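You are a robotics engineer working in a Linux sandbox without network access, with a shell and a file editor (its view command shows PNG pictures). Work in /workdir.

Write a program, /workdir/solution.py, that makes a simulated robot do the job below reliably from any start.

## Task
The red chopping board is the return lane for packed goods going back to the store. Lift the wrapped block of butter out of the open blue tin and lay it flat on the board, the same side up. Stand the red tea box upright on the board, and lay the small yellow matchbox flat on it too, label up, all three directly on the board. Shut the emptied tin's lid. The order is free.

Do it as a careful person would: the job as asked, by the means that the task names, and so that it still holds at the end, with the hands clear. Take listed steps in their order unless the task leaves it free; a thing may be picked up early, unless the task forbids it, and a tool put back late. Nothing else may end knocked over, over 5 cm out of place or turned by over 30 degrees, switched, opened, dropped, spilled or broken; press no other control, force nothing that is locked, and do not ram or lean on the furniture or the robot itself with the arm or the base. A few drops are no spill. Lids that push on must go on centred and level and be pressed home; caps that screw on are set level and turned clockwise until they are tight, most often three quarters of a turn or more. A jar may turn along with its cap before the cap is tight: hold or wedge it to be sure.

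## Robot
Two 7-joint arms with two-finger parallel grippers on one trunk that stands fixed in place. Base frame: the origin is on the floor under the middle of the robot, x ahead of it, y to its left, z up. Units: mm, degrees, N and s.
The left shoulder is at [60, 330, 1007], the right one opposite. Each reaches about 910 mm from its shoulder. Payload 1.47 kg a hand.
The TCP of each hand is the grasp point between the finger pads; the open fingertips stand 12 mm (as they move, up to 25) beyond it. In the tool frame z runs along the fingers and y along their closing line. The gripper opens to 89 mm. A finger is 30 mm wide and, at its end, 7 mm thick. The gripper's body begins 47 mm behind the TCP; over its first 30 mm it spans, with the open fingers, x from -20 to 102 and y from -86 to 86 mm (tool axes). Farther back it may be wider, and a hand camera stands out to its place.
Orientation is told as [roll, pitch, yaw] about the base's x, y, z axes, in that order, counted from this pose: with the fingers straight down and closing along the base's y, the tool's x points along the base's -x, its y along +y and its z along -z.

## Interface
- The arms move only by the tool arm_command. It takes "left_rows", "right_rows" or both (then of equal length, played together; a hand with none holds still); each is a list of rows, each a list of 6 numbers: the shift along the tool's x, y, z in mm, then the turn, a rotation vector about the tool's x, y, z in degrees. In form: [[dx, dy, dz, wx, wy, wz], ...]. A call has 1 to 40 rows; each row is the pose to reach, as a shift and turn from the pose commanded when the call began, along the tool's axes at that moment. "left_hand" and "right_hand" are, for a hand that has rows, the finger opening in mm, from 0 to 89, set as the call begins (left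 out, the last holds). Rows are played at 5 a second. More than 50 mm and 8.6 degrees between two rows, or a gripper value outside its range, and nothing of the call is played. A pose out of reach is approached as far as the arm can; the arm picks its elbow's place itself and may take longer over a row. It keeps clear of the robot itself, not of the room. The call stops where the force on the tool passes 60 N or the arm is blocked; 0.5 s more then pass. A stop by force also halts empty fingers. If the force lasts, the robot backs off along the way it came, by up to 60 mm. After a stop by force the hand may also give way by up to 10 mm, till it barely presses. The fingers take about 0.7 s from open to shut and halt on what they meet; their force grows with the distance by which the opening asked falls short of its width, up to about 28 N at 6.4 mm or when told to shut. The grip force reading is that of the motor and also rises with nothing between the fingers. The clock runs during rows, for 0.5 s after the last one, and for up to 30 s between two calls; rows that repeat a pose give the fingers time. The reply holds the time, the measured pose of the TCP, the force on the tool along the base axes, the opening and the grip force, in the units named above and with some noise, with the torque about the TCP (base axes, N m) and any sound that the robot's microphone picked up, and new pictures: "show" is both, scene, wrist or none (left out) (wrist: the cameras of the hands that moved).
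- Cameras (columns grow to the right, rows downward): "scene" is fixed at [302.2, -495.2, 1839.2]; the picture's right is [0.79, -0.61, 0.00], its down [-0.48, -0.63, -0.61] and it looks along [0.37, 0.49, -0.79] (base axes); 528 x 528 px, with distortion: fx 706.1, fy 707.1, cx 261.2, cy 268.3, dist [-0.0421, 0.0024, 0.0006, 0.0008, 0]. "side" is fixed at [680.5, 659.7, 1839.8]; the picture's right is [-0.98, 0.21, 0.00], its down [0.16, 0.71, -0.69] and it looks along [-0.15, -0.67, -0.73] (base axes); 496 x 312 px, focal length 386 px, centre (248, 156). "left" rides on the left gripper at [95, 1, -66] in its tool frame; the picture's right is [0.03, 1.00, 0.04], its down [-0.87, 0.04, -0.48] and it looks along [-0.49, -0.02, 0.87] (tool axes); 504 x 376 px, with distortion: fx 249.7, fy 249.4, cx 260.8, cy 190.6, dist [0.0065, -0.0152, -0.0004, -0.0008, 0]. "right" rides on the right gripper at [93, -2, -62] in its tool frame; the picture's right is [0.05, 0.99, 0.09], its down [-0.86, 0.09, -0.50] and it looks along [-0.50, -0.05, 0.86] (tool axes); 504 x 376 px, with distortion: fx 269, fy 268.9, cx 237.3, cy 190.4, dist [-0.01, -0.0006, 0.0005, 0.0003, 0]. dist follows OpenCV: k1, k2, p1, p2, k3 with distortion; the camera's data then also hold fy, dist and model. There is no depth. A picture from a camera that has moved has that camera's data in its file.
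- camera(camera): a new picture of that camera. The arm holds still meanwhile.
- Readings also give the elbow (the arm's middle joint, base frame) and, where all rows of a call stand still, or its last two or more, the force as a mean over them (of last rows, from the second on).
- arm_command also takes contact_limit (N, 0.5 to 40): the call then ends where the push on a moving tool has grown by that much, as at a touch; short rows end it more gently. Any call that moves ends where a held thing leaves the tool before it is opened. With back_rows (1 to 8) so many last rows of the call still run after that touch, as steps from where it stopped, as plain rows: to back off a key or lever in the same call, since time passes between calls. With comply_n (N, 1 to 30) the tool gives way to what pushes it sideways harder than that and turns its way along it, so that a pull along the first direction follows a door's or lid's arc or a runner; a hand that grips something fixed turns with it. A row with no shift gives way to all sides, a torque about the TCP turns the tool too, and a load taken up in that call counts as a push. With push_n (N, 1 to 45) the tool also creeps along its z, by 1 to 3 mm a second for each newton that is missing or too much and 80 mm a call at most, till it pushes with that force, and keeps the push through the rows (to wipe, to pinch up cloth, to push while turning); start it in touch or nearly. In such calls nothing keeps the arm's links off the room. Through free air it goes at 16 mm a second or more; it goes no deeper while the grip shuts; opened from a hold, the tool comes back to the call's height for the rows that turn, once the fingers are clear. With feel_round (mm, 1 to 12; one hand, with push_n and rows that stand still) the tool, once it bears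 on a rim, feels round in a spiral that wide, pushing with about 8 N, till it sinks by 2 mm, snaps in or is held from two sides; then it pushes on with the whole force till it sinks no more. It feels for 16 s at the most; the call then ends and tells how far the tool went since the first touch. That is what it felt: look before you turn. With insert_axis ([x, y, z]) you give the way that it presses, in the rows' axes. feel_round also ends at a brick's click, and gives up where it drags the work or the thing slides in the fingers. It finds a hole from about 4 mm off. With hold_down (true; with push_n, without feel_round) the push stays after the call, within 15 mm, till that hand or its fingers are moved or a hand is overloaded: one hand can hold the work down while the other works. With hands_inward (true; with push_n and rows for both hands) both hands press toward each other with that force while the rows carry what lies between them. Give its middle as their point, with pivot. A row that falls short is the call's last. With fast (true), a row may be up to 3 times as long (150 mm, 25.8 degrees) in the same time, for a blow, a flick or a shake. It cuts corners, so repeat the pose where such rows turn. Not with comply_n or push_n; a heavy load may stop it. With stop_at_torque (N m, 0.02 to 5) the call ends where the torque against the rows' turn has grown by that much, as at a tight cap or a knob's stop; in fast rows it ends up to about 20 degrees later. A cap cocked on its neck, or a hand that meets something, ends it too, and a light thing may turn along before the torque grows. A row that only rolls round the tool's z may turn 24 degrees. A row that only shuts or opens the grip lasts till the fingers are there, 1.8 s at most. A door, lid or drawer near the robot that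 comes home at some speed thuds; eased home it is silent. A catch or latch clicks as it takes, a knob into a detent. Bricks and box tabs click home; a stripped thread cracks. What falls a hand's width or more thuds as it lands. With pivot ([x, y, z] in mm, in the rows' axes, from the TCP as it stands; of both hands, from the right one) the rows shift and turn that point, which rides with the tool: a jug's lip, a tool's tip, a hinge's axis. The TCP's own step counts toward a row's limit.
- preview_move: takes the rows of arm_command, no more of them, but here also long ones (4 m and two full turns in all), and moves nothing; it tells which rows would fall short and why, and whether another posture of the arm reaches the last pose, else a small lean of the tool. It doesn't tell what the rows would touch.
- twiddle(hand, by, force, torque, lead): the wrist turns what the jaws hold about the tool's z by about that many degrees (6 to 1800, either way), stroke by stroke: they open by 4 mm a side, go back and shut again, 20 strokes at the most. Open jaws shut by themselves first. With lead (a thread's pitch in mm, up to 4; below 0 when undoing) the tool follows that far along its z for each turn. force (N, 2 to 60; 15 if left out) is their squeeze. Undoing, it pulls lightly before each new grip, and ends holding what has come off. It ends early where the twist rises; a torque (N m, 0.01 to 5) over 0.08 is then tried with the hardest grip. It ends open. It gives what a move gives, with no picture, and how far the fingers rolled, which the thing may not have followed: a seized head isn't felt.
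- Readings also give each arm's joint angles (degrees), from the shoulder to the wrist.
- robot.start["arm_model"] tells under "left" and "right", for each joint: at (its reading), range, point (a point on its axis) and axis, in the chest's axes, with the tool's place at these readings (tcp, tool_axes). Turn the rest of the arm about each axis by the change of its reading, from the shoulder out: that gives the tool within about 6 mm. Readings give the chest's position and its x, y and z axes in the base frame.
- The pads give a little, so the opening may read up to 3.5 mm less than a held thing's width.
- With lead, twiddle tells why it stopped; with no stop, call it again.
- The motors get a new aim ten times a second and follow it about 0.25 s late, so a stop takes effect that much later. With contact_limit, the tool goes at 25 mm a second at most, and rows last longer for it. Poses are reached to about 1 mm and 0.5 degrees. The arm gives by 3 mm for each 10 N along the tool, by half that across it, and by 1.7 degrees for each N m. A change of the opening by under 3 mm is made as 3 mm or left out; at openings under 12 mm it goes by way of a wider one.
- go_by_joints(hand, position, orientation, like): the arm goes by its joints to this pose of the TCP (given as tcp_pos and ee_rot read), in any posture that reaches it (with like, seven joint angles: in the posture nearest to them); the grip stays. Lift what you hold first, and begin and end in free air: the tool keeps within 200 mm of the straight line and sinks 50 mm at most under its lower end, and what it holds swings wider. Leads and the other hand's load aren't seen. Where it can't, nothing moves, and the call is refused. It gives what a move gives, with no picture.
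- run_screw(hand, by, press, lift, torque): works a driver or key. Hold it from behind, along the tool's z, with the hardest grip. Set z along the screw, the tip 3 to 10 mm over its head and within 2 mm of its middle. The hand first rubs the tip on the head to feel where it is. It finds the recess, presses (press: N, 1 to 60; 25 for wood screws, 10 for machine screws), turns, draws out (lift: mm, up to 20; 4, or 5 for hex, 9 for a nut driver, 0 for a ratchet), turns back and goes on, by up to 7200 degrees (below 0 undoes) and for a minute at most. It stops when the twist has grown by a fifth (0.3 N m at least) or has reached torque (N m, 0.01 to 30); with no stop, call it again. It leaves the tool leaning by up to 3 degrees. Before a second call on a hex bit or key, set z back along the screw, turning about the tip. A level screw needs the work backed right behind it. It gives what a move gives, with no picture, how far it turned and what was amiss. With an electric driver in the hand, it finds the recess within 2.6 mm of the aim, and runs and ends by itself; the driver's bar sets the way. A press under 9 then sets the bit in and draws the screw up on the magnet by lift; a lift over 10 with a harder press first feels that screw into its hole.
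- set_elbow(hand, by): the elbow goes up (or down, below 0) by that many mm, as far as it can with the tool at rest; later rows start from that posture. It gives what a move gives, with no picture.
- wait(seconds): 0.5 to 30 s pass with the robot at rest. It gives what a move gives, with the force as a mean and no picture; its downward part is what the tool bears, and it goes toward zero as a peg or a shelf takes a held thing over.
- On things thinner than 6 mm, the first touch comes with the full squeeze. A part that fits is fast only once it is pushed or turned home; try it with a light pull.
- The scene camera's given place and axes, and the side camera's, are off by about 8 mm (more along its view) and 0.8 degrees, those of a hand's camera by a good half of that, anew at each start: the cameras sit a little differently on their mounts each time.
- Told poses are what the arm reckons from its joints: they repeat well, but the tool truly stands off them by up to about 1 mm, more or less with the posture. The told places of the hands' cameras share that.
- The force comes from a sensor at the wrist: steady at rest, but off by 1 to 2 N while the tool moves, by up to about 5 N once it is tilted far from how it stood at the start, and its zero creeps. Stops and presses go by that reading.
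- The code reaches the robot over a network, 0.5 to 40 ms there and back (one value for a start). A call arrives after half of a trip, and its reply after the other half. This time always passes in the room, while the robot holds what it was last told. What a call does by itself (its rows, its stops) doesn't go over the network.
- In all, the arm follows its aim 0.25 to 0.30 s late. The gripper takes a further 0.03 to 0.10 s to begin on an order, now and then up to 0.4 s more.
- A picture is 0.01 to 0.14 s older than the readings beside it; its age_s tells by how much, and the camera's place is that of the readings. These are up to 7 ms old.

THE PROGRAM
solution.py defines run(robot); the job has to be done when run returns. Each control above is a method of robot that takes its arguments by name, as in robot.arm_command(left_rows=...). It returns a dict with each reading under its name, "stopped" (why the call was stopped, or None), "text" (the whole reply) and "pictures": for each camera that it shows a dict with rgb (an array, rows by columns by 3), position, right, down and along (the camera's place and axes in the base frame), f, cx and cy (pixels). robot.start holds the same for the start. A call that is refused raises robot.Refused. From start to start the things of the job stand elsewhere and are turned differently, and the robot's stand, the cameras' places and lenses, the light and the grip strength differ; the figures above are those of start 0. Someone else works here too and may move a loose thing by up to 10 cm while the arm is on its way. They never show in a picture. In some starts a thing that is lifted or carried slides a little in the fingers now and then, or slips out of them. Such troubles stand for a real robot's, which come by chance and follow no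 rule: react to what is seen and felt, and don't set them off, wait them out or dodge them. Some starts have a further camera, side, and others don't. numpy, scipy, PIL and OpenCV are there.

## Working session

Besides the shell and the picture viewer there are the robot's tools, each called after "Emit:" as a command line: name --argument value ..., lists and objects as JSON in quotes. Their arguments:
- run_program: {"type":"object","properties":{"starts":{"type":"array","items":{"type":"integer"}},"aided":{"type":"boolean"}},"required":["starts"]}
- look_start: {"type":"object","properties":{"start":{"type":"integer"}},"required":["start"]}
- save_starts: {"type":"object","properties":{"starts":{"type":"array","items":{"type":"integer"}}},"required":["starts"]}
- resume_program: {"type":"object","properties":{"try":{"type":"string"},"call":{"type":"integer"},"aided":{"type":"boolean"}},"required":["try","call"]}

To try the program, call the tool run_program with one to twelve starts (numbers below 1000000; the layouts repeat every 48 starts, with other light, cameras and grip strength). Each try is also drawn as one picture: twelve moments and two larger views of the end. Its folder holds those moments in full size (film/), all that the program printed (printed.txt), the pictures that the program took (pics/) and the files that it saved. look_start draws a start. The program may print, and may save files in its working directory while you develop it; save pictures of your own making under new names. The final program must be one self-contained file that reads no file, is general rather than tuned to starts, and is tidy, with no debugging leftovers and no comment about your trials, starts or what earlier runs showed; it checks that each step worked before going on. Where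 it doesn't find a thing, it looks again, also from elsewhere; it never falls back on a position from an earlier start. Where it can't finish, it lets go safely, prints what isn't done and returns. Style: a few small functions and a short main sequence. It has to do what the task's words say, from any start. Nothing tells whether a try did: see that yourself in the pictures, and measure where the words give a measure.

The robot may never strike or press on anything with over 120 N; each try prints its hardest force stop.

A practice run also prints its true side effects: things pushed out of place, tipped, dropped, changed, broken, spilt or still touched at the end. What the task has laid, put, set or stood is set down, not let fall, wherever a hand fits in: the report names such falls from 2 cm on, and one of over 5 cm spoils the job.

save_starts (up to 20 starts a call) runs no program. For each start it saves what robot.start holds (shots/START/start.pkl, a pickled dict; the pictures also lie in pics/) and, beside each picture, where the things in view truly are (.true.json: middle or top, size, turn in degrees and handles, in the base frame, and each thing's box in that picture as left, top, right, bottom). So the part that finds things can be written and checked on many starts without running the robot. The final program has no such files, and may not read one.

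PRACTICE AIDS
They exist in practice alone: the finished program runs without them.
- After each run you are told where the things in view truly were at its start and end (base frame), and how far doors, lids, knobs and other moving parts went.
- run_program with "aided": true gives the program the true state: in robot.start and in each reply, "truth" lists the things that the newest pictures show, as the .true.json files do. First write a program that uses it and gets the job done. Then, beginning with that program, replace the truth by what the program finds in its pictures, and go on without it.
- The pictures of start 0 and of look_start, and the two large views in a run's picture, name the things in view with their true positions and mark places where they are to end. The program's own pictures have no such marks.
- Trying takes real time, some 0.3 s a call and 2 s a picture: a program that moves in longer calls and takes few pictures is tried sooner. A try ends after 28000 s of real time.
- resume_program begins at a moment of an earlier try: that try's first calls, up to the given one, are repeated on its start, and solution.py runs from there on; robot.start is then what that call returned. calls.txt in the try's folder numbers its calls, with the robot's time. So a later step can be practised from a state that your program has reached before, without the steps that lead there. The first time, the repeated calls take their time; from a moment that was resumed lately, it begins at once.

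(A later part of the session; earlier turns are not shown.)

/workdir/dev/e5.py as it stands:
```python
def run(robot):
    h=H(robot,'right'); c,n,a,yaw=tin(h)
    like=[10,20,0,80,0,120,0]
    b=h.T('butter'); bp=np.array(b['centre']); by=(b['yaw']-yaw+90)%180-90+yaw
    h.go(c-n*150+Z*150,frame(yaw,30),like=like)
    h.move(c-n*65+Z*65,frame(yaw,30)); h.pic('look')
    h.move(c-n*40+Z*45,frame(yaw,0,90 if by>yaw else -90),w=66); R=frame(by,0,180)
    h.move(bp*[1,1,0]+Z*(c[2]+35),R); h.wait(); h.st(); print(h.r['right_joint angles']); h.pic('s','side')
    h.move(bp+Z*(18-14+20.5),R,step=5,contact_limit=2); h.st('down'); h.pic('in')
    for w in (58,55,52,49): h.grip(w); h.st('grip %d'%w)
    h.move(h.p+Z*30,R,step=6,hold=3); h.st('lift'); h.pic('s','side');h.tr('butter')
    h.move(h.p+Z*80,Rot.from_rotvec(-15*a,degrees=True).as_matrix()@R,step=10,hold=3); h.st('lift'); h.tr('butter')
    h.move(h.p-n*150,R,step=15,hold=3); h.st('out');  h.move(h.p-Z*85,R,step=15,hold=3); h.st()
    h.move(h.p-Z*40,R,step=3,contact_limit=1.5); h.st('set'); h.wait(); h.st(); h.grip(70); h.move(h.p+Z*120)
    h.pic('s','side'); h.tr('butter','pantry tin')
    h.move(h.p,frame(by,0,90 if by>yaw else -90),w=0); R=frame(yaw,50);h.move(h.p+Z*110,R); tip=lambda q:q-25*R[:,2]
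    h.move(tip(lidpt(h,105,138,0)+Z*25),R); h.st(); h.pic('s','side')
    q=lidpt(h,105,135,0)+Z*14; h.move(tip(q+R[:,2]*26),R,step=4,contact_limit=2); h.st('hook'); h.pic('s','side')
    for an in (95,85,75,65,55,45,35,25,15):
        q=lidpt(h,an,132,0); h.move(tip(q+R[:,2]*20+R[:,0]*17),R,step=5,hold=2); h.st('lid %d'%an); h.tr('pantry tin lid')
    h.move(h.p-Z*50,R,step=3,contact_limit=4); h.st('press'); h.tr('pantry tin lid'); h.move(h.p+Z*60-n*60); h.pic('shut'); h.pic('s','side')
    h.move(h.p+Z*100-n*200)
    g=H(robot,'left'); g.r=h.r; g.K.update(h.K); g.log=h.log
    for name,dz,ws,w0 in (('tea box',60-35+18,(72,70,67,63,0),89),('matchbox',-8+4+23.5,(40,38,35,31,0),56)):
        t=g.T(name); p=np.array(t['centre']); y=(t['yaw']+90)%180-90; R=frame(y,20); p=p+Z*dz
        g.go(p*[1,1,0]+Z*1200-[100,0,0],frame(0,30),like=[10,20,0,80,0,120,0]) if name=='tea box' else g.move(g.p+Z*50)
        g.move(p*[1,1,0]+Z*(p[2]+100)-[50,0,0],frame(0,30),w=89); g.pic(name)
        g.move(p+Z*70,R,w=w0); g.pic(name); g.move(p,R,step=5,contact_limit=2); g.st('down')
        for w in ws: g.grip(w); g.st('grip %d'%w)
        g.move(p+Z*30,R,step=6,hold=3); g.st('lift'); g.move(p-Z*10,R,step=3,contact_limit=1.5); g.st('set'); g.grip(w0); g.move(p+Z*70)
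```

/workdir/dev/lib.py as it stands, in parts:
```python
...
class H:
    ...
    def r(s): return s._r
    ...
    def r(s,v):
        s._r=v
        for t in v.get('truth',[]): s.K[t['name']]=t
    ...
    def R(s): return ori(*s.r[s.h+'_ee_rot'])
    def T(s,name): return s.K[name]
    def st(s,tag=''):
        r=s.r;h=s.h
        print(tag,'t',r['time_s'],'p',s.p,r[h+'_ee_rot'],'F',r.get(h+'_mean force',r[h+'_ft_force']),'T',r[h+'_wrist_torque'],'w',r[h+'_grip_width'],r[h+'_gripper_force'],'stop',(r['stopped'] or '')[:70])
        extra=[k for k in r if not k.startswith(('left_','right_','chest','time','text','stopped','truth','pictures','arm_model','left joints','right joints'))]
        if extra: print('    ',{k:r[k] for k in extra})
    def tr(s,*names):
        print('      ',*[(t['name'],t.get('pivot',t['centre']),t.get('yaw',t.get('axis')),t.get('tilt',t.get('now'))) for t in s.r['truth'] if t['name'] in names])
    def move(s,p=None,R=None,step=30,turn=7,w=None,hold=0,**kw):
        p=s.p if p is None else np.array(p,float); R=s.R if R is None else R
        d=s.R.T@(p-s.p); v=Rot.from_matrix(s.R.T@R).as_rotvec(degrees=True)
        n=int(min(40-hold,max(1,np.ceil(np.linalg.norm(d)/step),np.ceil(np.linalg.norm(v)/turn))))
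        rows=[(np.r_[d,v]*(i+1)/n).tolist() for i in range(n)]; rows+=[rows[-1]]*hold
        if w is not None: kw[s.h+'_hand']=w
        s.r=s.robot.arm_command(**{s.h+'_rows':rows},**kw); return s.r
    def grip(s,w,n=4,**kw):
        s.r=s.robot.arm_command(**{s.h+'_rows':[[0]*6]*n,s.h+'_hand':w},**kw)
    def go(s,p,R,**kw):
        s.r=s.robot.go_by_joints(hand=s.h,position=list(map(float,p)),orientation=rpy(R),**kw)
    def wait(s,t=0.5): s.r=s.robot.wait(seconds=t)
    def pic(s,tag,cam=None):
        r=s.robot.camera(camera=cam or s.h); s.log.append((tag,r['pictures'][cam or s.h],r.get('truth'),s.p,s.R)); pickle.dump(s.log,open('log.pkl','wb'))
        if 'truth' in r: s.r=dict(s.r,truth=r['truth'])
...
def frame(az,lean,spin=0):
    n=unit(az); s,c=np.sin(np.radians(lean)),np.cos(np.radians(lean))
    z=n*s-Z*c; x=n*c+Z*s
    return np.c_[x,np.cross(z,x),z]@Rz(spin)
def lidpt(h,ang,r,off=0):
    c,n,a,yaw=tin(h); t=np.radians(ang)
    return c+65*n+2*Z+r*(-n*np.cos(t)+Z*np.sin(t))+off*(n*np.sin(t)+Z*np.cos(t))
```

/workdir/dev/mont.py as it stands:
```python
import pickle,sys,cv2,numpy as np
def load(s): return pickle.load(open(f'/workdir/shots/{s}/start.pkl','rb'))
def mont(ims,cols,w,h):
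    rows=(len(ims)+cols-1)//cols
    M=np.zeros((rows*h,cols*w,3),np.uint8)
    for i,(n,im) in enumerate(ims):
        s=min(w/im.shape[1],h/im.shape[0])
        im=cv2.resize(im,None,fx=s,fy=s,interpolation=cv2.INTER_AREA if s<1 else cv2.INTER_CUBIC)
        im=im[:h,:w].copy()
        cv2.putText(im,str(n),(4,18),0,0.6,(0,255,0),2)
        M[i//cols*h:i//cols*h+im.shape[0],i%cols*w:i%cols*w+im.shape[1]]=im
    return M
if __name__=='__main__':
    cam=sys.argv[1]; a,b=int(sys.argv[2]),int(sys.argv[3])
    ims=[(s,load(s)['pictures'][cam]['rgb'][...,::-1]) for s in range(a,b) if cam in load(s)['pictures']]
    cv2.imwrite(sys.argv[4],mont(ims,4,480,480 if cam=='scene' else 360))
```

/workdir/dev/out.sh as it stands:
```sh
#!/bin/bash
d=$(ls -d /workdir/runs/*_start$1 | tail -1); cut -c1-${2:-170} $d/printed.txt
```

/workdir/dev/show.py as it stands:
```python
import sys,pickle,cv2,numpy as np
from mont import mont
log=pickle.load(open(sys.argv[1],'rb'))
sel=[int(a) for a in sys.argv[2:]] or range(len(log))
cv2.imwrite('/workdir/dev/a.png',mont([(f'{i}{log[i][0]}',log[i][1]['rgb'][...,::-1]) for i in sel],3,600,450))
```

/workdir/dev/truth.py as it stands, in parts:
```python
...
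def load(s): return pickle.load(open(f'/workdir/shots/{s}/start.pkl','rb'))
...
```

```bash
cd /workdir; dev/out.sh 25 140 | grep -v '^ *$' | head -25; cd dev; python3 show.py ../runs/010_start25/log.pkl 2 5 6 7 8 10 12 13; python3 -c "
import cv2;a=cv2.imread('a.png');cv2.imwrite('a.png',cv2.resize(a,None,fx=.8,fy=.8))"
```

```text
 t 12.2 p [ 706.6 -289.3 1036. ] [-0.1, -0.2, -63.0] F [-0.06, -0.06, 0.11] T [0.01, 0.0, 0.0] w 66.0 0.0 stop 
[12.9, 42.2, -19.9, 46.8, 13.0, 92.7, -118.5]
down t 16.4 p [ 705.2 -290.   946.8] [0.0, 0.3, -63.0] F [0.3, 0.0, 0.0] T [0.01, 0.03, 0.01] w 66.0 0.2 stop 
grip 58 t 17.9 p [ 705.3 -290.   946.8] [0.0, 0.3, -63.0] F [0.18, -0.15, 0.11] T [0.01, 0.04, 0.01] w 58.1 0.1 stop 
grip 55 t 19.2 p [ 705.4 -289.9  946.9] [0.0, 0.3, -63.0] F [0.53, -0.01, 0.11] T [0.02, 0.0, 0.01] w 55.2 0.3 stop 
grip 52 t 20.6 p [ 705.3 -289.8  947.4] [-0.1, 0.3, -63.0] F [0.34, -0.04, 0.11] T [0.01, -0.01, 0.0] w 53.3 1.5 stop stopped in row 4 (righ
grip 49 t 22.4 p [ 705.3 -289.9  947.8] [0.0, 0.3, -63.0] F [0.2, 0.06, 0.43] T [0.04, -0.08, 0.03] w 50.4 6.8 stop 
lift t 24.6 p [ 705.3 -289.9  977.5] [0.0, 0.3, -63.0] F [0.13, 0.04, -3.66] T [0.0, 0.01, 0.0] w 50.4 6.5 stop 
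       ('butter', [705.0, -290.0, 953.0], 117.0, 0)
lift t 27.3 p [ 705.7 -289.3 1057.2] [10.1, -11.2, -64.0] F [-0.3, -0.1, -3.54] T [0.02, -0.02, 0.01] w 50.4 6.7 stop 
out t 30.4 p [ 564.1 -238.8 1056.8] [0.3, 0.1, -63.2] F [-0.05, -0.1, -3.69] T [0.05, 0.01, 0.0] w 50.4 6.2 stop 
 t 32.8 p [ 563.7 -238.9  972. ] [0.2, 0.1, -62.6] F [0.4, 0.01, -4.08] T [0.01, 0.03, 0.01] w 50.4 6.4 stop 
set t 35.6 p [ 564.3 -238.8  944. ] [-0.1, -0.3, -63.1] F [0.4, -0.5, -3.0] T [0.08, 0.03, 0.0] w 50.4 6.7 stop stopped in row 12 (right han
 t 36.6 p [ 564.4 -238.7  944. ] [-0.1, -0.3, -63.1] F [0.32, -0.38, -3.34] T [0.07, 0.03, 0.0] w 50.4 6.1 stop 
       ('butter', [564.0, -239.0, 919.0], 117.0, 0) ('pantry tin', [706.0, -290.0, 951.0], -110.0, 0)
 t 47.5 p [ 782.2 -317.5 1175.5] [0.5, 49.7, 160.5] F [-1.1, -0.1, -0.1] T [0.02, -0.1, 0.05] w 0.0 23.1 stop 
hook t 49.2 p [ 791.8 -319.4 1161.9] [0.5, 49.7, 160.5] F [-1.1, -0.1, 0.4] T [0.04, -0.07, 0.07] w 0.0 23.1 stop stopped in row 6 (right ha
lid 95 t 50.8 p [ 784.  -317.1 1151.8] [0.1, 50.3, 160.2] F [-1.58, 0.06, 0.45] T [0.04, -0.12, 0.08] w 0.0 22.1 stop 
lid 85 t 52.7 p [ 762.6 -310.3 1150.8] [-0.6, 50.1, 159.7] F [-1.14, 0.08, 0.29] T [-0.01, -0.08, 0.03] w 0.0 22.5 stop 
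lid 75 t 54.6 p [ 741.3 -300.8 1146.4] [0.4, 50.0, 160.4] F [-1.39, 0.01, 0.11] T [0.03, -0.12, 0.08] w 0.0 22.6 stop 
lid 65 t 56.6 p [ 721.9 -294.6 1139. ] [-0.4, 49.9, 159.8] F [-1.5, -0.05, 0.13] T [0.02, -0.15, 0.09] w 0.0 22.2 stop 
lid 55 t 58.5 p [ 702.2 -288.2 1127.1] [0.3, 50.1, 160.3] F [-1.51, 0.18, 0.19] T [0.0, -0.12, 0.04] w 0.0 22.5 stop 
lid 45 t 60.4 p [ 685.7 -281.2 1112.8] [0.3, 50.1, 160.3] F [-1.39, 0.04, 0.34] T [0.03, -0.11, 0.08] w 0.0 22.4 stop 
lid 35 t 62.4 p [ 672.1 -276.9 1094.8] [-0.4, 49.9, 159.7] F [-1.22, -0.05, 0.18] T [0.02, -0.08, 0.06] w 0.0 23.1 stop 
lid 25 t 64.3 p [ 660.8 -272.5 1075.8] [-0.4, 49.9, 159.7] F [-1.46, 0.09, 0.29] T [0.03, -0.13, 0.08] w 0.0 23.0 stop Traceback (most recent call last):
  File "/workdir/dev/show.py", line 5, in <module>
    cv2.imwrite('/workdir/dev/a.png',mont([(f'{i}{log[i][0]}',log[i][1]['rgb'][...,::-1]) for i in sel],3,600,450))
                                                  ~~~^^^
IndexError: list index out of range
```

View /workdir/dev/a.png

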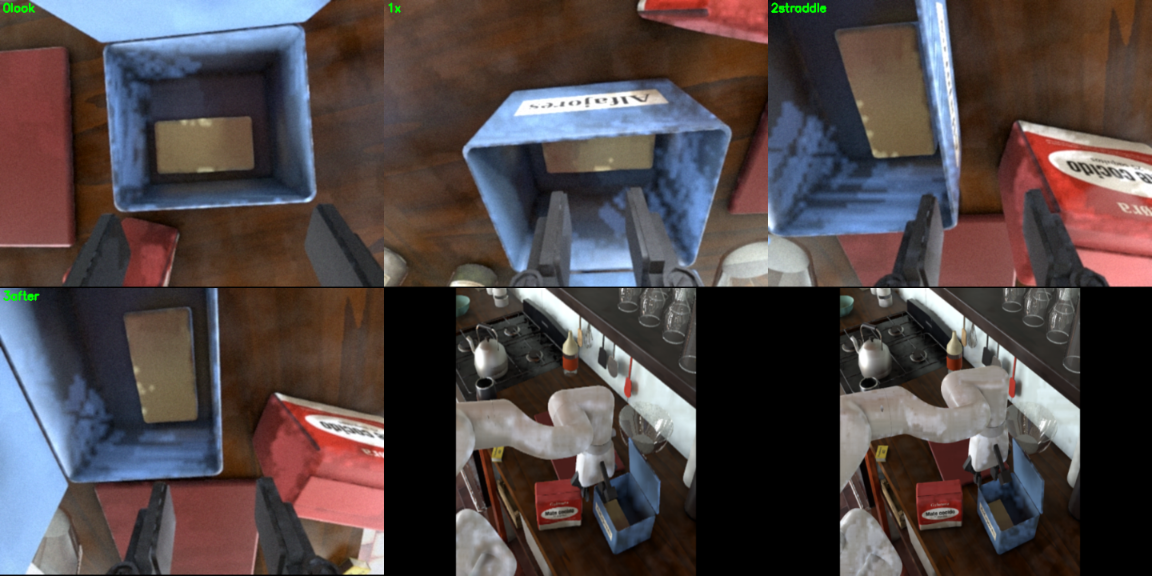

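```bash
cd /workdir/dev; python3 show.py ../runs/010_start25/log.pkl 2 6 7 9 11 12; python3 -c "
import cv2;a=cv2.imread('a.png');cv2.imwrite('a.png',cv2.resize(a,None,fx=.9,fy=.9))"; cat ../runs/010_start25/calls.txt | head -5
```

```text
1 4.4 s go_by_joints
2 5.9 s arm_command
3 5.9 s camera
4 9.3 s arm_command
5 11.2 s arm_command
```

View /workdir/dev/a.png

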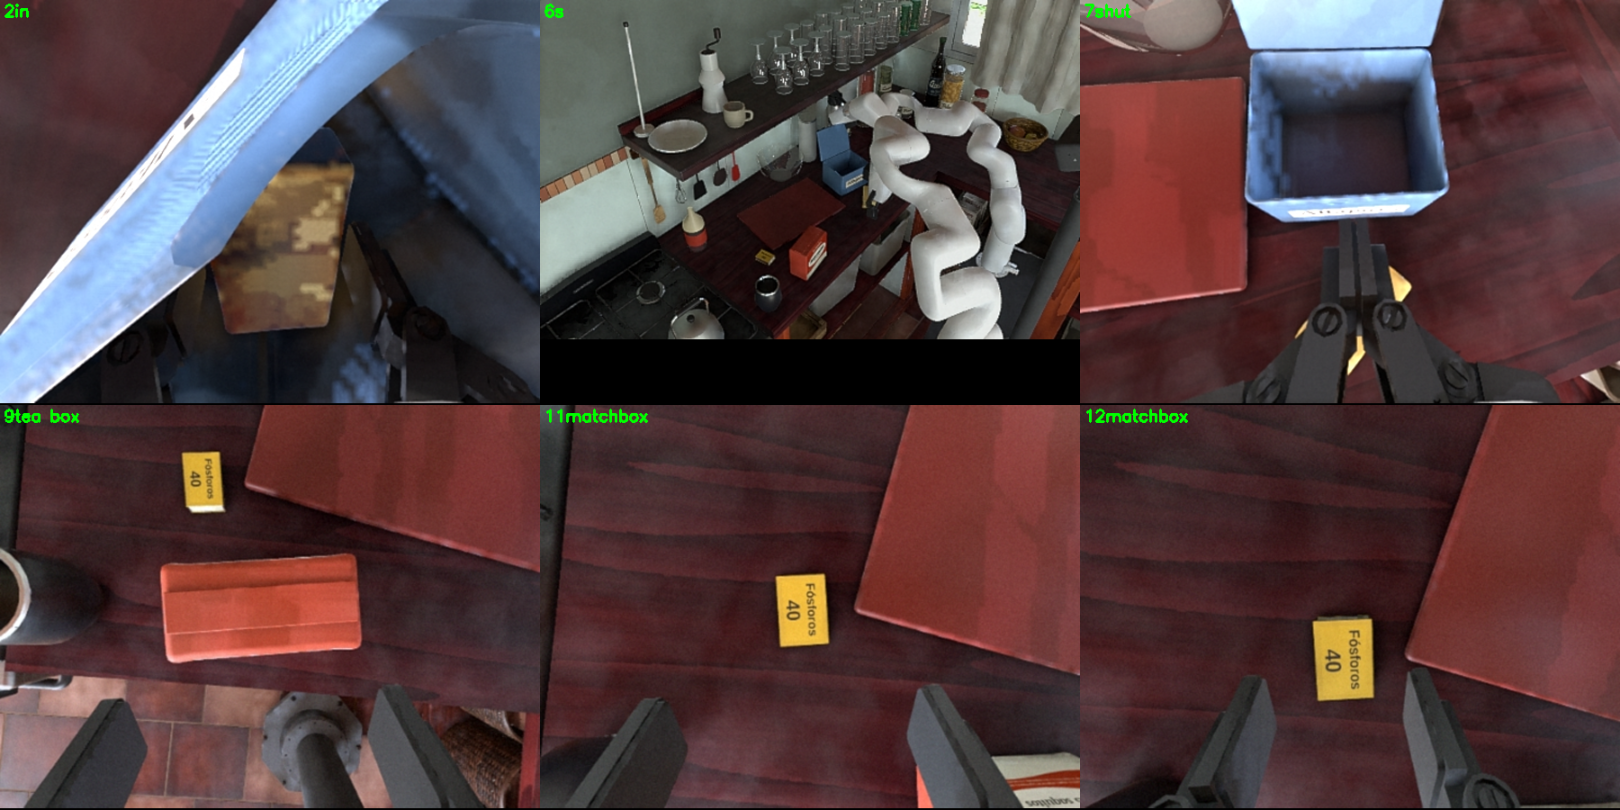

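```bash
cd /workdir; python3 -c "
import pickle
for l in pickle.load(open('runs/010_start25/log.pkl','rb'))[8:12]: print(l[0],l[3],[(t['name'],t['centre']) for t in l[2] if t['name']=='tea box'])"
python3 - <<'E'
s=open('dev/e5.py').read()
s=s.replace("for w in (58,55,52,49)","for w in (56,52,48.5,45,40,0)")
i=s.index("    h.move(tip(lidpt(h,105,138,0)+Z*25),R)"); j=s.index("    h.move(h.p-Z*50")
s=s[:i]+"""    corner=lambda q:q-25*R[:,2]+15*R[:,0]
    h.pic('s','scene')
    q=lidpt(h,105,135,0)+R[:,2]*25
    h.move(corner(q+Z*45),R); h.move(corner(q+Z*5),R,step=4,contact_limit=2); h.st('hook'); h.pic('s','side')
    for an in (95,85,75,65,55,45,35,25,15):
        q=lidpt(h,an,132,0); h.move(corner(q+R[:,2]*(25 if an>50 else 15)),R,step=5,hold=2); h.st('lid %d'%an); h.tr('pantry tin lid')
"""+s[j:]
s=s.replace("g.move(p+Z*70,R,w=w0); g.pic(name);","g.move(p+Z*70,R,w=w0); g.pic(name,'scene'); t=g.T(name); p=np.array(t['centre'])+Z*dz; R=frame((t['yaw']+90)%180-90,20); g.move(p+Z*70,R);")
open('dev/e6.py','w').write(s)
E
cat dev/lib.py dev/e6.py > solution.py
```

```text
s [ 597.6 -249.8 1076.9] []
tea box [ 536.4  175.3 1103.6] [('tea box', [587.0, 175.0, 961.0])]
tea box [ 587.5  174.5 1074.3] [('tea box', [566.0, 77.0, 961.0])]
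matchbox [ 678.5  238.  1028.3] [('tea box', [566.0, 77.0, 961.0])]
```

Emit:
run_program --starts '[25]' --aided true

```text
start 25: the program ran to its end; ended at 132 s after 77 calls; force stops 0; side effects: tea box broken; butter broken; picture: runs/011_start25/film.png
truly, at the start (base frame, mm): butter middle [706.0, -290.0, 923.0], turned 117.0 degrees; chopping board middle [788.0, -11.0, 907.0], turned 163.0 degrees; tea box middle [587.0, 175.0, 961.0], turned -88.0 degrees; matchbox middle [728.0, 238.0, 909.0], turned -178.0 degrees; pantry tin lid middle [784.0, -318.0, 1066.0], turned to 104.3 degrees (shut 0.0, open 105.0)
truly, at the end (base frame, mm): butter middle [564.0, -239.0, 919.0], turned 117.0 degrees; chopping board middle [788.0, -11.0, 907.0], turned 163.0 degrees; tea box middle [587.0, 173.0, 961.0], turned -88.0 degrees; matchbox middle [728.0, 238.0, 909.0], turned -178.0 degrees; pantry tin lid middle [704.0, -289.0, 1008.0], turned to 2.6 degrees (shut 0.0, open 105.0); matchbox tray middle [728.0, 238.0, 906.0], slid to 0.0 (shut 0.0, open 38.0); mate cup middle [602.0, 382.0, 948.0], turned -131.0 degrees; oil dispenser top middle [975.0, 318.0, 1041.0], turned -156.0 degrees; oil dispenser middle [975.0, 318.0, 951.0], turned -156.0 degrees; whisk middle [1073.0, 269.0, 1156.0], turned 173.0 degrees; turner middle [1076.0, 178.0, 1138.0], turned 173.0 degrees; skimmer middle [1052.0, 91.0, 1143.0], turned 173.0 degrees; kettle lid middle [674.0, 623.0, 1051.0], turned 179.0 degrees; stove kettle middle [679.0, 649.0, 1020.0], turned -101.0 degrees; wooden spoon middle [1098.0, 357.0, 1138.0], turned 173.0 degrees; pantry tin middle [705.0, -289.0, 951.0], turned -110.0 degrees
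truly, parts that move: pantry tin lid turns from 0 (shut) to 105 (open) degrees: 104.3 at the start, 2.6 to 104.4 on the way, 2.6 at the end; matchbox tray slides from 0 (shut) to 38 (open) mm: 0 at the start, 0 to 0 on the way, 0 at the end; gas cooker oven knob turns from 0 (shut) to 210 (open) degrees: -0 at the start, -0 to -0 on the way, -0 at the end
 on the tool changed by as muc
     {'stops so far': 1}
      
down t 92.9 p [ 587.   175.3 1004.3] [-0.3, 19.6, 91.7] F [0.0, -0.8, 0.4] T [0.11, 0.01, -0.01] w 88.8 0.0 stop 
     {'stops so far': 1}
grip 72 t 94.4 p [ 587.   175.2 1004.3] [-0.3, 19.6, 91.7] F [-0.05, -0.52, 0.27] T [0.07, -0.01, 0.0] w 72.0 0.1 stop 
     {'stops so far': 1}
grip 70 t 95.7 p [ 587.   175.2 1004.5] [-0.2, 19.6, 91.7] F [-0.03, -0.47, 0.52] T [0.05, -0.02, -0.01] w 69.6 1.1 stop 
     {'stops so far': 1}
grip 67 t 97.3 p [ 587.   175.3 1004.8] [-0.3, 19.6, 91.7] F [0.07, -0.4, 0.96] T [0.14, 0.06, -0.03] w 68.4 5.4 stop 
     {'stops so far': 1}
grip 63 t 98.8 p [ 587.2  175.5 1005. ] [-0.3, 19.7, 91.7] F [-0.05, -0.35, 2.13] T [0.04, -0.05, 0.06] w 64.3 3.5 stop 
     {'heard': 'crack', 'stops so far': 1}
grip 0 t 100.9 p [ 587.4  175.8 1007.8] [-0.5, 19.8, 91.7] F [-0.27, -0.13, 5.72] T [-0.09, 0.11, -0.11] w 40.1 24.6 stop 
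     {'stops so far': 1}
lift t 103.1 p [ 586.5  174.  1030.1] [0.4, 19.8, 92.1] F [0.2, -0.32, -0.5] T [0.08, 0.04, 0.0] w 33.6 26.7 stop 
     {'stops so far': 1}
set t 105.5 p [ 587.3  175.  1008.7] [0.4, 19.8, 92.1] F [0.1, 0.2, 0.6] T [0.0, 0.03, -0.01] w 33.6 27.6 stop stopped in row 10 (left hand): the force on the tool changed by as muc
     {'stops so far': 1}
down t 117.5 p [727.9 237.9 929.6] [0.2, 19.9, -178.3] F [0.3, -0.2, 0.2] T [0.01, 0.05, 0.03] w 55.9 0.0 stop 
     {'stops so far': 1}
grip 40 t 119.0 p [727.9 237.9 929.5] [0.2, 19.9, -178.3] F [0.31, -0.4, 0.06] T [0.02, 0.03, 0.03] w 40.1 0.0 stop 
     {'stops so far': 1}
grip 38 t 120.3 p [727.9 237.9 929.5] [0.2, 19.9, -178.3] F [0.32, -0.43, 0.08] T [0.05, 0.04, 0.05] w 37.9 2.0 stop 
     {'stops so far': 1}
grip 35 t 121.9 p [727.9 238.  929.6] [0.2, 19.9, -178.3] F [0.31, -0.42, 0.16] T [0.04, 0.06, 0.04] w 37.9 17.5 stop 
     {'stops so far': 1}
grip 31 t 123.2 p [727.9 238.  929.6] [0.2, 19.9, -178.3] F [0.32, -0.4, 0.15] T [0.03, 0.06, 0.04] w 37.9 27.0 stop 
     {'stops so far': 1}
grip 0 t 124.5 p [727.9 238.  929.6] [0.2, 19.9, -178.3] F [0.32, -0.39, 0.15] T [0.02, 0.05, 0.03] w 37.9 27.1 stop 
     {'stops so far': 1}
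lift t 126.7 p [728.  237.7 958.2] [0.2, 19.9, -177.8] F [0.52, -0.35, -0.29] T [0.02, 0.03, 0.03] w 37.9 27.5 stop 
     {'stops so far': 1}
set t 129.5 p [728.1 237.7 930. ] [-0.3, 20.2, -178.0] F [0.3, -0.3, 0.6] T [-0.02, 0.09, 0.03] w 37.9 27.2 stop stopped in row 12 (left hand): the force on the tool changed by as muc
     {'stops so far': 1}
```

```bash
cd /workdir; dev/out.sh 25 140 | grep -v '^ *$' | sed -n '3,34p' | sed -e 's/T \[[^]]*\]//'
```

```text
down t 18.1 p [ 706.  -289.9  947.7] [-0.1, 0.1, -62.9] F [0.2, -0.1, 0.3]  w 66.0 0.1 stop 
grip 56 t 19.6 p [ 706.  -290.   947.7] [-0.1, 0.1, -62.9] F [0.27, -0.03, 0.18]  w 55.9 0.1 stop 
grip 52 t 21.1 p [ 706.  -290.   947.9] [-0.1, 0.1, -62.9] F [0.25, -0.09, 0.36]  w 52.8 2.6 stop 
grip 48 t 22.7 p [ 706.  -290.   948.1] [-0.1, 0.1, -62.9] F [0.21, -0.06, 0.7]  w 50.4 9.8 stop 
grip 45 t 24.2 p [ 706.1 -290.   948.4] [-0.1, 0.0, -62.9] F [0.01, -0.03, 0.8]  w 48.5 11.4 stop 
grip 40 t 26.0 p [ 706.1 -289.9  949. ] [-0.1, 0.0, -62.9] F [0.01, -0.06, 2.01]  w 43.7 16.7 stop 
grip 0 t 27.9 p [ 706.  -289.9  949.5] [-0.1, 0.0, -62.9] F [-0.07, 0.03, 3.09]  w 39.6 22.5 stop 
lift t 30.2 p [ 706.3 -290.3  978. ] [0.1, 0.0, -62.9] F [0.01, 0.19, -3.68]  w 37.9 23.1 stop 
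       ('butter', [706.0, -290.0, 951.0], 117.0, 0)
lift t 33.2 p [ 705.8 -290.1 1057.4] [10.3, -10.8, -64.3] F [-0.52, -0.16, -3.54]  w 37.9 23.1 stop 
out t 36.3 p [ 564.7 -239.7 1057.2] [0.3, -0.1, -63.0] F [0.01, 0.02, -3.82]  w 37.9 23.0 stop 
 t 38.6 p [ 564.4 -239.4  972.6] [-0.1, -0.1, -63.0] F [0.36, -0.03, -3.79]  w 37.9 23.4 stop 
set t 41.4 p [ 564.2 -239.6  945.9] [-0.1, -0.1, -63.0] F [0.6, 0.0, -2.7]  w 37.9 22.5 stop stopped in row 11 (right h
 t 42.4 p [ 564.3 -239.6  945.9] [-0.1, -0.1, -63.0] F [0.22, 0.01, -2.66]  w 37.9 23.0 stop 
       ('butter', [564.0, -239.0, 919.0], 117.0, 0) ('pantry tin', [706.0, -290.0, 951.0], -110.0, 0)
hook t 54.2 p [ 809.7 -326.1 1188. ] [-0.2, 49.9, 160.2] F [-1.6, -0.4, -1.2]  w 0.0 22.8 stop stopped in row 1 (right 
lid 95 t 57.1 p [ 786.1 -318.5 1168. ] [-0.6, 52.3, 159.6] F [3.08, -0.75, 19.48]  w 0.0 21.7 stop 
lid 85 t 60.0 p [ 764.7 -311.3 1172.1] [-2.1, 52.3, 158.7] F [-0.08, -1.38, 41.0]  w 0.0 22.6 stop stopped in row 9 (rig
     {'stops so far': 1}
lid 75 t 62.5 p [ 743.3 -302.4 1140.2] [0.0, 49.8, 160.3] F [-1.22, 0.0, 0.41]  w 0.0 22.5 stop 
     {'stops so far': 1}
lid 65 t 64.4 p [ 724.  -294.9 1134. ] [0.1, 49.8, 159.9] F [-1.35, -0.01, 0.39]  w 0.0 22.9 stop 
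     {'stops so far': 1}
lid 55 t 66.4 p [ 704.2 -289.4 1122.2] [0.1, 49.9, 160.4] F [-1.12, 0.04, 0.1]  w 0.0 22.5 stop 
     {'stops so far': 1}
lid 45 t 68.5 p [ 681.8 -279.  1114.7] [0.0, 50.1, 159.8] F [-1.28, -0.08, 0.27]  w 0.0 22.7 stop 
     {'stops so far': 1}
lid 35 t 70.4 p [ 666.4 -274.9 1096.6] [0.0, 50.1, 160.3] F [-1.41, -0.04, 0.18]  w 0.0 22.9 stop 
     {'stops so far': 1}
lid 25 t 72.4 p [ 657.  -271.4 1076.6] [0.0, 50.1, 160.3] F [-1.4, -0.14, 0.54]  w 0.0 23.1 stop 
     {'stops so far': 1}
lid 15 t 74.3 p [ 648.6 -268.3 1055.1] [0.0, 50.0, 159.8] F [-1.19, -0.04, 0.42]  w 0.0 22.5 stop 
```

```bash
cd /workdir; dev/out.sh 25 160 | grep -A1 press; cat > dev/e7.py <<'E'
def run(robot):
    t=next(t for t in robot.start['truth'] if t['name']=='tea box'); hand='left' if t['centre'][1]>0 else 'right'
    g=H(robot,hand); p=np.array(t['centre']); y=(t['yaw']+90)%180-90; dz=60-35+18
    g.go(p*[1,1,0]+Z*1200-[100,0,0],frame(0,30),like=[10,20,0,80,0,120,0])
    g.move(p+Z*(dz+70),frame(y,20)); g.pic('a','scene');g.pic('a'); t=g.T('tea box'); p=np.array(t['centre'])+Z*dz; R=frame((t['yaw']+90)%180-90,20); g.move(p+Z*70,R)
    g.move(p,R,step=5,contact_limit=3); g.wait(); f0=g.r[hand+'_mean force'][2]
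    for w in np.arange(69,62,-0.5):
        g.grip(76,2); g.grip(float(w),5); r=g.r; o=[w,r[hand+'_grip_width'],r[hand+'_gripper_force'],r.get('heard')]
        if w in (68,67): g.move(p+Z*6,R,step=3,hold=3); o+=['lift %.1f'%(g.r[hand+'_mean force'][2]-f0),g.r[hand+'_gripper_force']]; g.move(p,R,step=2)
        print(*o,end=' | ')
        if r.get('heard'): break
    g.grip(89); g.move(p+Z*70)
E
cat dev/lib.py dev/e7.py > solution.py
```

```text
press t 76.4 p [ 648.6 -268.  1041.2] [-0.2, 50.3, 159.7] F [-1.1, 0.0, 2.0] T [0.0, -0.1, 0.05] w 0.0 22.4 stop stopped in row 8 (right hand): the force on the
     {'stops so far': 1}
```

Emit:
run_program --starts '[0,10,23,27]' --aided true

```text
start 0: the program ran to its end; ended at 60 s after 41 calls; force stops 0; side effects: none; picture: runs/012_start0/film.png
truly, at the start (base frame, mm): butter middle [696.0, -201.0, 924.0], turned 56.0 degrees; chopping board middle [757.0, 155.0, 908.0], turned 172.0 degrees; tea box middle [519.0, -134.0, 962.0], turned 106.0 degrees; matchbox middle [497.0, 220.0, 910.0], turned -96.0 degrees; pantry tin lid middle [763.0, -198.0, 1069.0], turned to 88.6 degrees (shut 0.0, open 105.0); matchbox tray middle [497.0, 220.0, 907.0], slid to 0.0 (shut 0.0, open 38.0)
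truly, at the end (base frame, mm): butter middle [696.0, -201.0, 924.0], turned 56.0 degrees; chopping board middle [757.0, 155.0, 908.0], turned 172.0 degrees; tea box middle [520.0, -137.0, 962.0], turned 106.0 degrees; matchbox middle [497.0, 220.0, 910.0], turned -96.0 degrees; pantry tin lid middle [763.0, -198.0, 1069.0], turned to 88.6 degrees (shut 0.0, open 105.0); pantry tin middle [697.0, -191.0, 952.0], turned -96.0 degrees; matchbox tray middle [497.0, 220.0, 907.0], slid to 0.0 (shut 0.0, open 38.0); thermos flask middle [889.0, -313.0, 1039.0], turned -134.0 degrees; lid middle [889.0, -313.0, 1184.0], turned -134.0 degrees
truly, parts that move: pantry tin lid turns from 0 (shut) to 105 (open) degrees: 88.6 at the start, 88.6 to 88.6 on the way, 88.6 at the end; matchbox tray slides from 0 (shut) to 38 (open) mm: 0 at the start, 0 to 0 on the way, 0 at the end
69.0 69.6 1.4 None | 68.5 69.6 2.2 None | 68.0 69.2 3.9 None lift -1.2 3.7 | 67.5 69.2 4.8 None | 67.0 68.8 5.4 None lift -1.1 5.1 | 66.5 68.8 8.1 None | 66.0 68.4 10.3 None | 65.5 68.4 10.9 None | 65.0 68.0 11.4 None | 64.5 67.6 12.0 None | 64.0 66.8 10.9 None | 63.5 66.4 12.0 None | 63.0 66.4 13.3 None | 62.5 65.6 14.1 None |

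start 10: the program ran to its end; ended at 60 s after 41 calls; force stops 0; side effects: none; picture: runs/012_start10/film.png
truly, at the start (base frame, mm): butter middle [698.0, -264.0, 928.0], turned 166.0 degrees; chopping board middle [774.0, 4.0, 912.0], turned 170.0 degrees; tea box middle [544.0, 78.0, 966.0], turned -165.0 degrees; matchbox middle [553.0, 208.0, 914.0], turned 144.0 degrees; pantry tin lid middle [776.0, -289.0, 1072.0], turned to 100.2 degrees (shut 0.0, open 105.0)
truly, at the end (base frame, mm): butter middle [698.0, -264.0, 928.0], turned 166.0 degrees; chopping board middle [774.0, 4.0, 912.0], turned 170.0 degrees; tea box middle [545.0, 78.0, 966.0], turned -165.0 degrees; matchbox middle [553.0, 208.0, 914.0], turned 144.0 degrees; pantry tin lid middle [776.0, -289.0, 1072.0], turned to 100.2 degrees (shut 0.0, open 105.0); matchbox tray middle [553.0, 208.0, 911.0], slid to 0.0 (shut 0.0, open 38.0); mate cup middle [675.0, 332.0, 953.0], turned -131.0 degrees; pantry tin middle [698.0, -278.0, 956.0], turned -98.0 degrees
truly, parts that move: pantry tin lid turns from 0 (shut) to 105 (open) degrees: 100.2 at the start, 100.2 to 100.2 on the way, 100.2 at the end; matchbox tray slides from 0 (shut) to 38 (open) mm: 0 at the start, 0 to 0 on the way, 0 at the end
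69.0 70.0 1.9 None | 68.5 70.0 2.7 None | 68.0 69.6 4.5 None lift -1.0 4.5 | 67.5 69.6 4.7 None | 67.0 69.2 7.6 None lift -1.2 7.5 | 66.5 69.2 7.9 None | 66.0 69.2 8.6 None | 65.5 69.2 10.0 None | 65.0 69.2 11.2 None | 64.5 68.7 13.2 None | 64.0 68.7 13.3 None | 63.5 68.7 13.5 None | 63.0 68.7 14.3 None | 62.5 68.7 17.5 None |

start 23: the program ran to its end; ended at 63 s after 41 calls; force stops 0; side effects: none; picture: runs/012_start23/film.png
truly, at the start (base frame, mm): butter middle [704.0, -175.0, 928.0], turned -113.0 degrees; chopping board middle [752.0, 172.0, 912.0], turned 176.0 degrees; tea box middle [536.0, -75.0, 966.0], turned 86.0 degrees; matchbox middle [533.0, 301.0, 914.0], turned -7.0 degrees; pantry tin lid middle [772.0, -155.0, 1074.0], turned to 85.0 degrees (shut 0.0, open 105.0); matchbox tray middle [533.0, 301.0, 912.0], slid to 0.0 (shut 0.0, open 38.0)
truly, at the end (base frame, mm): butter middle [704.0, -175.0, 928.0], turned -113.0 degrees; chopping board middle [752.0, 172.0, 912.0], turned 176.0 degrees; tea box middle [536.0, -75.0, 966.0], turned 86.0 degrees; matchbox middle [533.0, 301.0, 914.0], turned -7.0 degrees; pantry tin lid middle [772.0, -155.0, 1074.0], turned to 85.0 degrees (shut 0.0, open 105.0); pantry tin middle [711.0, -161.0, 956.0], turned -85.0 degrees; thermos flask middle [847.0, -278.0, 1044.0], turned 144.0 degrees; lid middle [847.0, -278.0, 1188.0], turned 144.0 degrees; matchbox tray middle [533.0, 301.0, 912.0], slid to 0.0 (shut 0.0, open 38.0); straw tin lid middle [956.0, -151.0, 1112.0], turned -171.0 degrees; straw tin middle [956.0, -151.0, 1006.0], turned -171.0 degrees; glass bowl middle [951.0, 19.0, 957.0], turned -107.0 degrees
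truly, parts that move: pantry tin lid turns from 0 (shut) to 105 (open) degrees: 85 at the start, 85 to 85 on the way, 85 at the end; matchbox tray slides from 0 (shut) to 38 (open) mm: 0 at the start, 0 to 0 on the way, 0 at the end
69.0 69.5 2.4 None | 68.5 69.5 2.3 None | 68.0 69.5 4.6 None lift -0.8 4.4 | 67.5 69.5 5.1 None | 67.0 69.2 5.9 None lift -0.8 5.4 | 66.5 69.2 8.0 None | 66.0 69.2 8.0 None | 65.5 69.2 8.5 None | 65.0 69.2 10.8 None | 64.5 68.8 11.3 None | 64.0 68.8 13.3 None | 63.5 68.8 14.0 None | 63.0 68.8 15.9 None | 62.5 68.8 16.4 None |

start 27: the program ran to its end; ended at 62 s after 41 calls; force stops 0; side effects: none; picture: runs/012_start27/film.png
truly, at the start (base frame, mm): butter middle [690.0, -121.0, 931.0], turned 39.0 degrees; chopping board middle [752.0, 185.0, 915.0], turned -174.0 degrees; tea box middle [522.0, 140.0, 969.0], turned -116.0 degrees; matchbox middle [562.0, 398.0, 917.0], turned 54.0 degrees; pantry tin lid middle [769.0, -101.0, 1074.0], turned to 102.7 degrees (shut 0.0, open 105.0)
truly, at the end (base frame, mm): butter middle [690.0, -121.0, 931.0], turned 39.0 degrees; chopping board middle [752.0, 185.0, 915.0], turned -174.0 degrees; tea box middle [522.0, 140.0, 969.0], turned -116.0 degrees; matchbox middle [562.0, 398.0, 917.0], turned 54.0 degrees; pantry tin lid middle [769.0, -101.0, 1074.0], turned to 102.7 degrees (shut 0.0, open 105.0); matchbox tray middle [562.0, 398.0, 914.0], slid to 0.0 (shut 0.0, open 38.0); pantry tin middle [690.0, -121.0, 959.0], turned -76.0 degrees; mate cup middle [510.0, 532.0, 956.0], turned -149.0 degrees
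truly, parts that move: pantry tin lid turns from 0 (shut) to 105 (open) degrees: 102.7 at the start, 102.7 to 102.7 on the way, 102.7 at the end; matchbox tray slides from 0 (shut) to 38 (open) mm: 0 at the start, 0 to 0 on the way, 0 at the end
69.0 69.6 1.4 None | 68.5 69.1 2.1 None | 68.0 69.1 2.7 None lift -1.0 2.0 | 67.5 68.8 4.6 None | 67.0 68.5 5.2 None lift -0.9 4.6 | 66.5 68.5 5.0 None | 66.0 68.5 5.2 None | 65.5 67.5 6.4 None | 65.0 67.2 6.6 None | 64.5 66.9 6.6 None | 64.0 65.9 6.9 None | 63.5 65.9 6.4 None | 63.0 65.3 7.1 None | 62.5 64.8 6.7 None |
```

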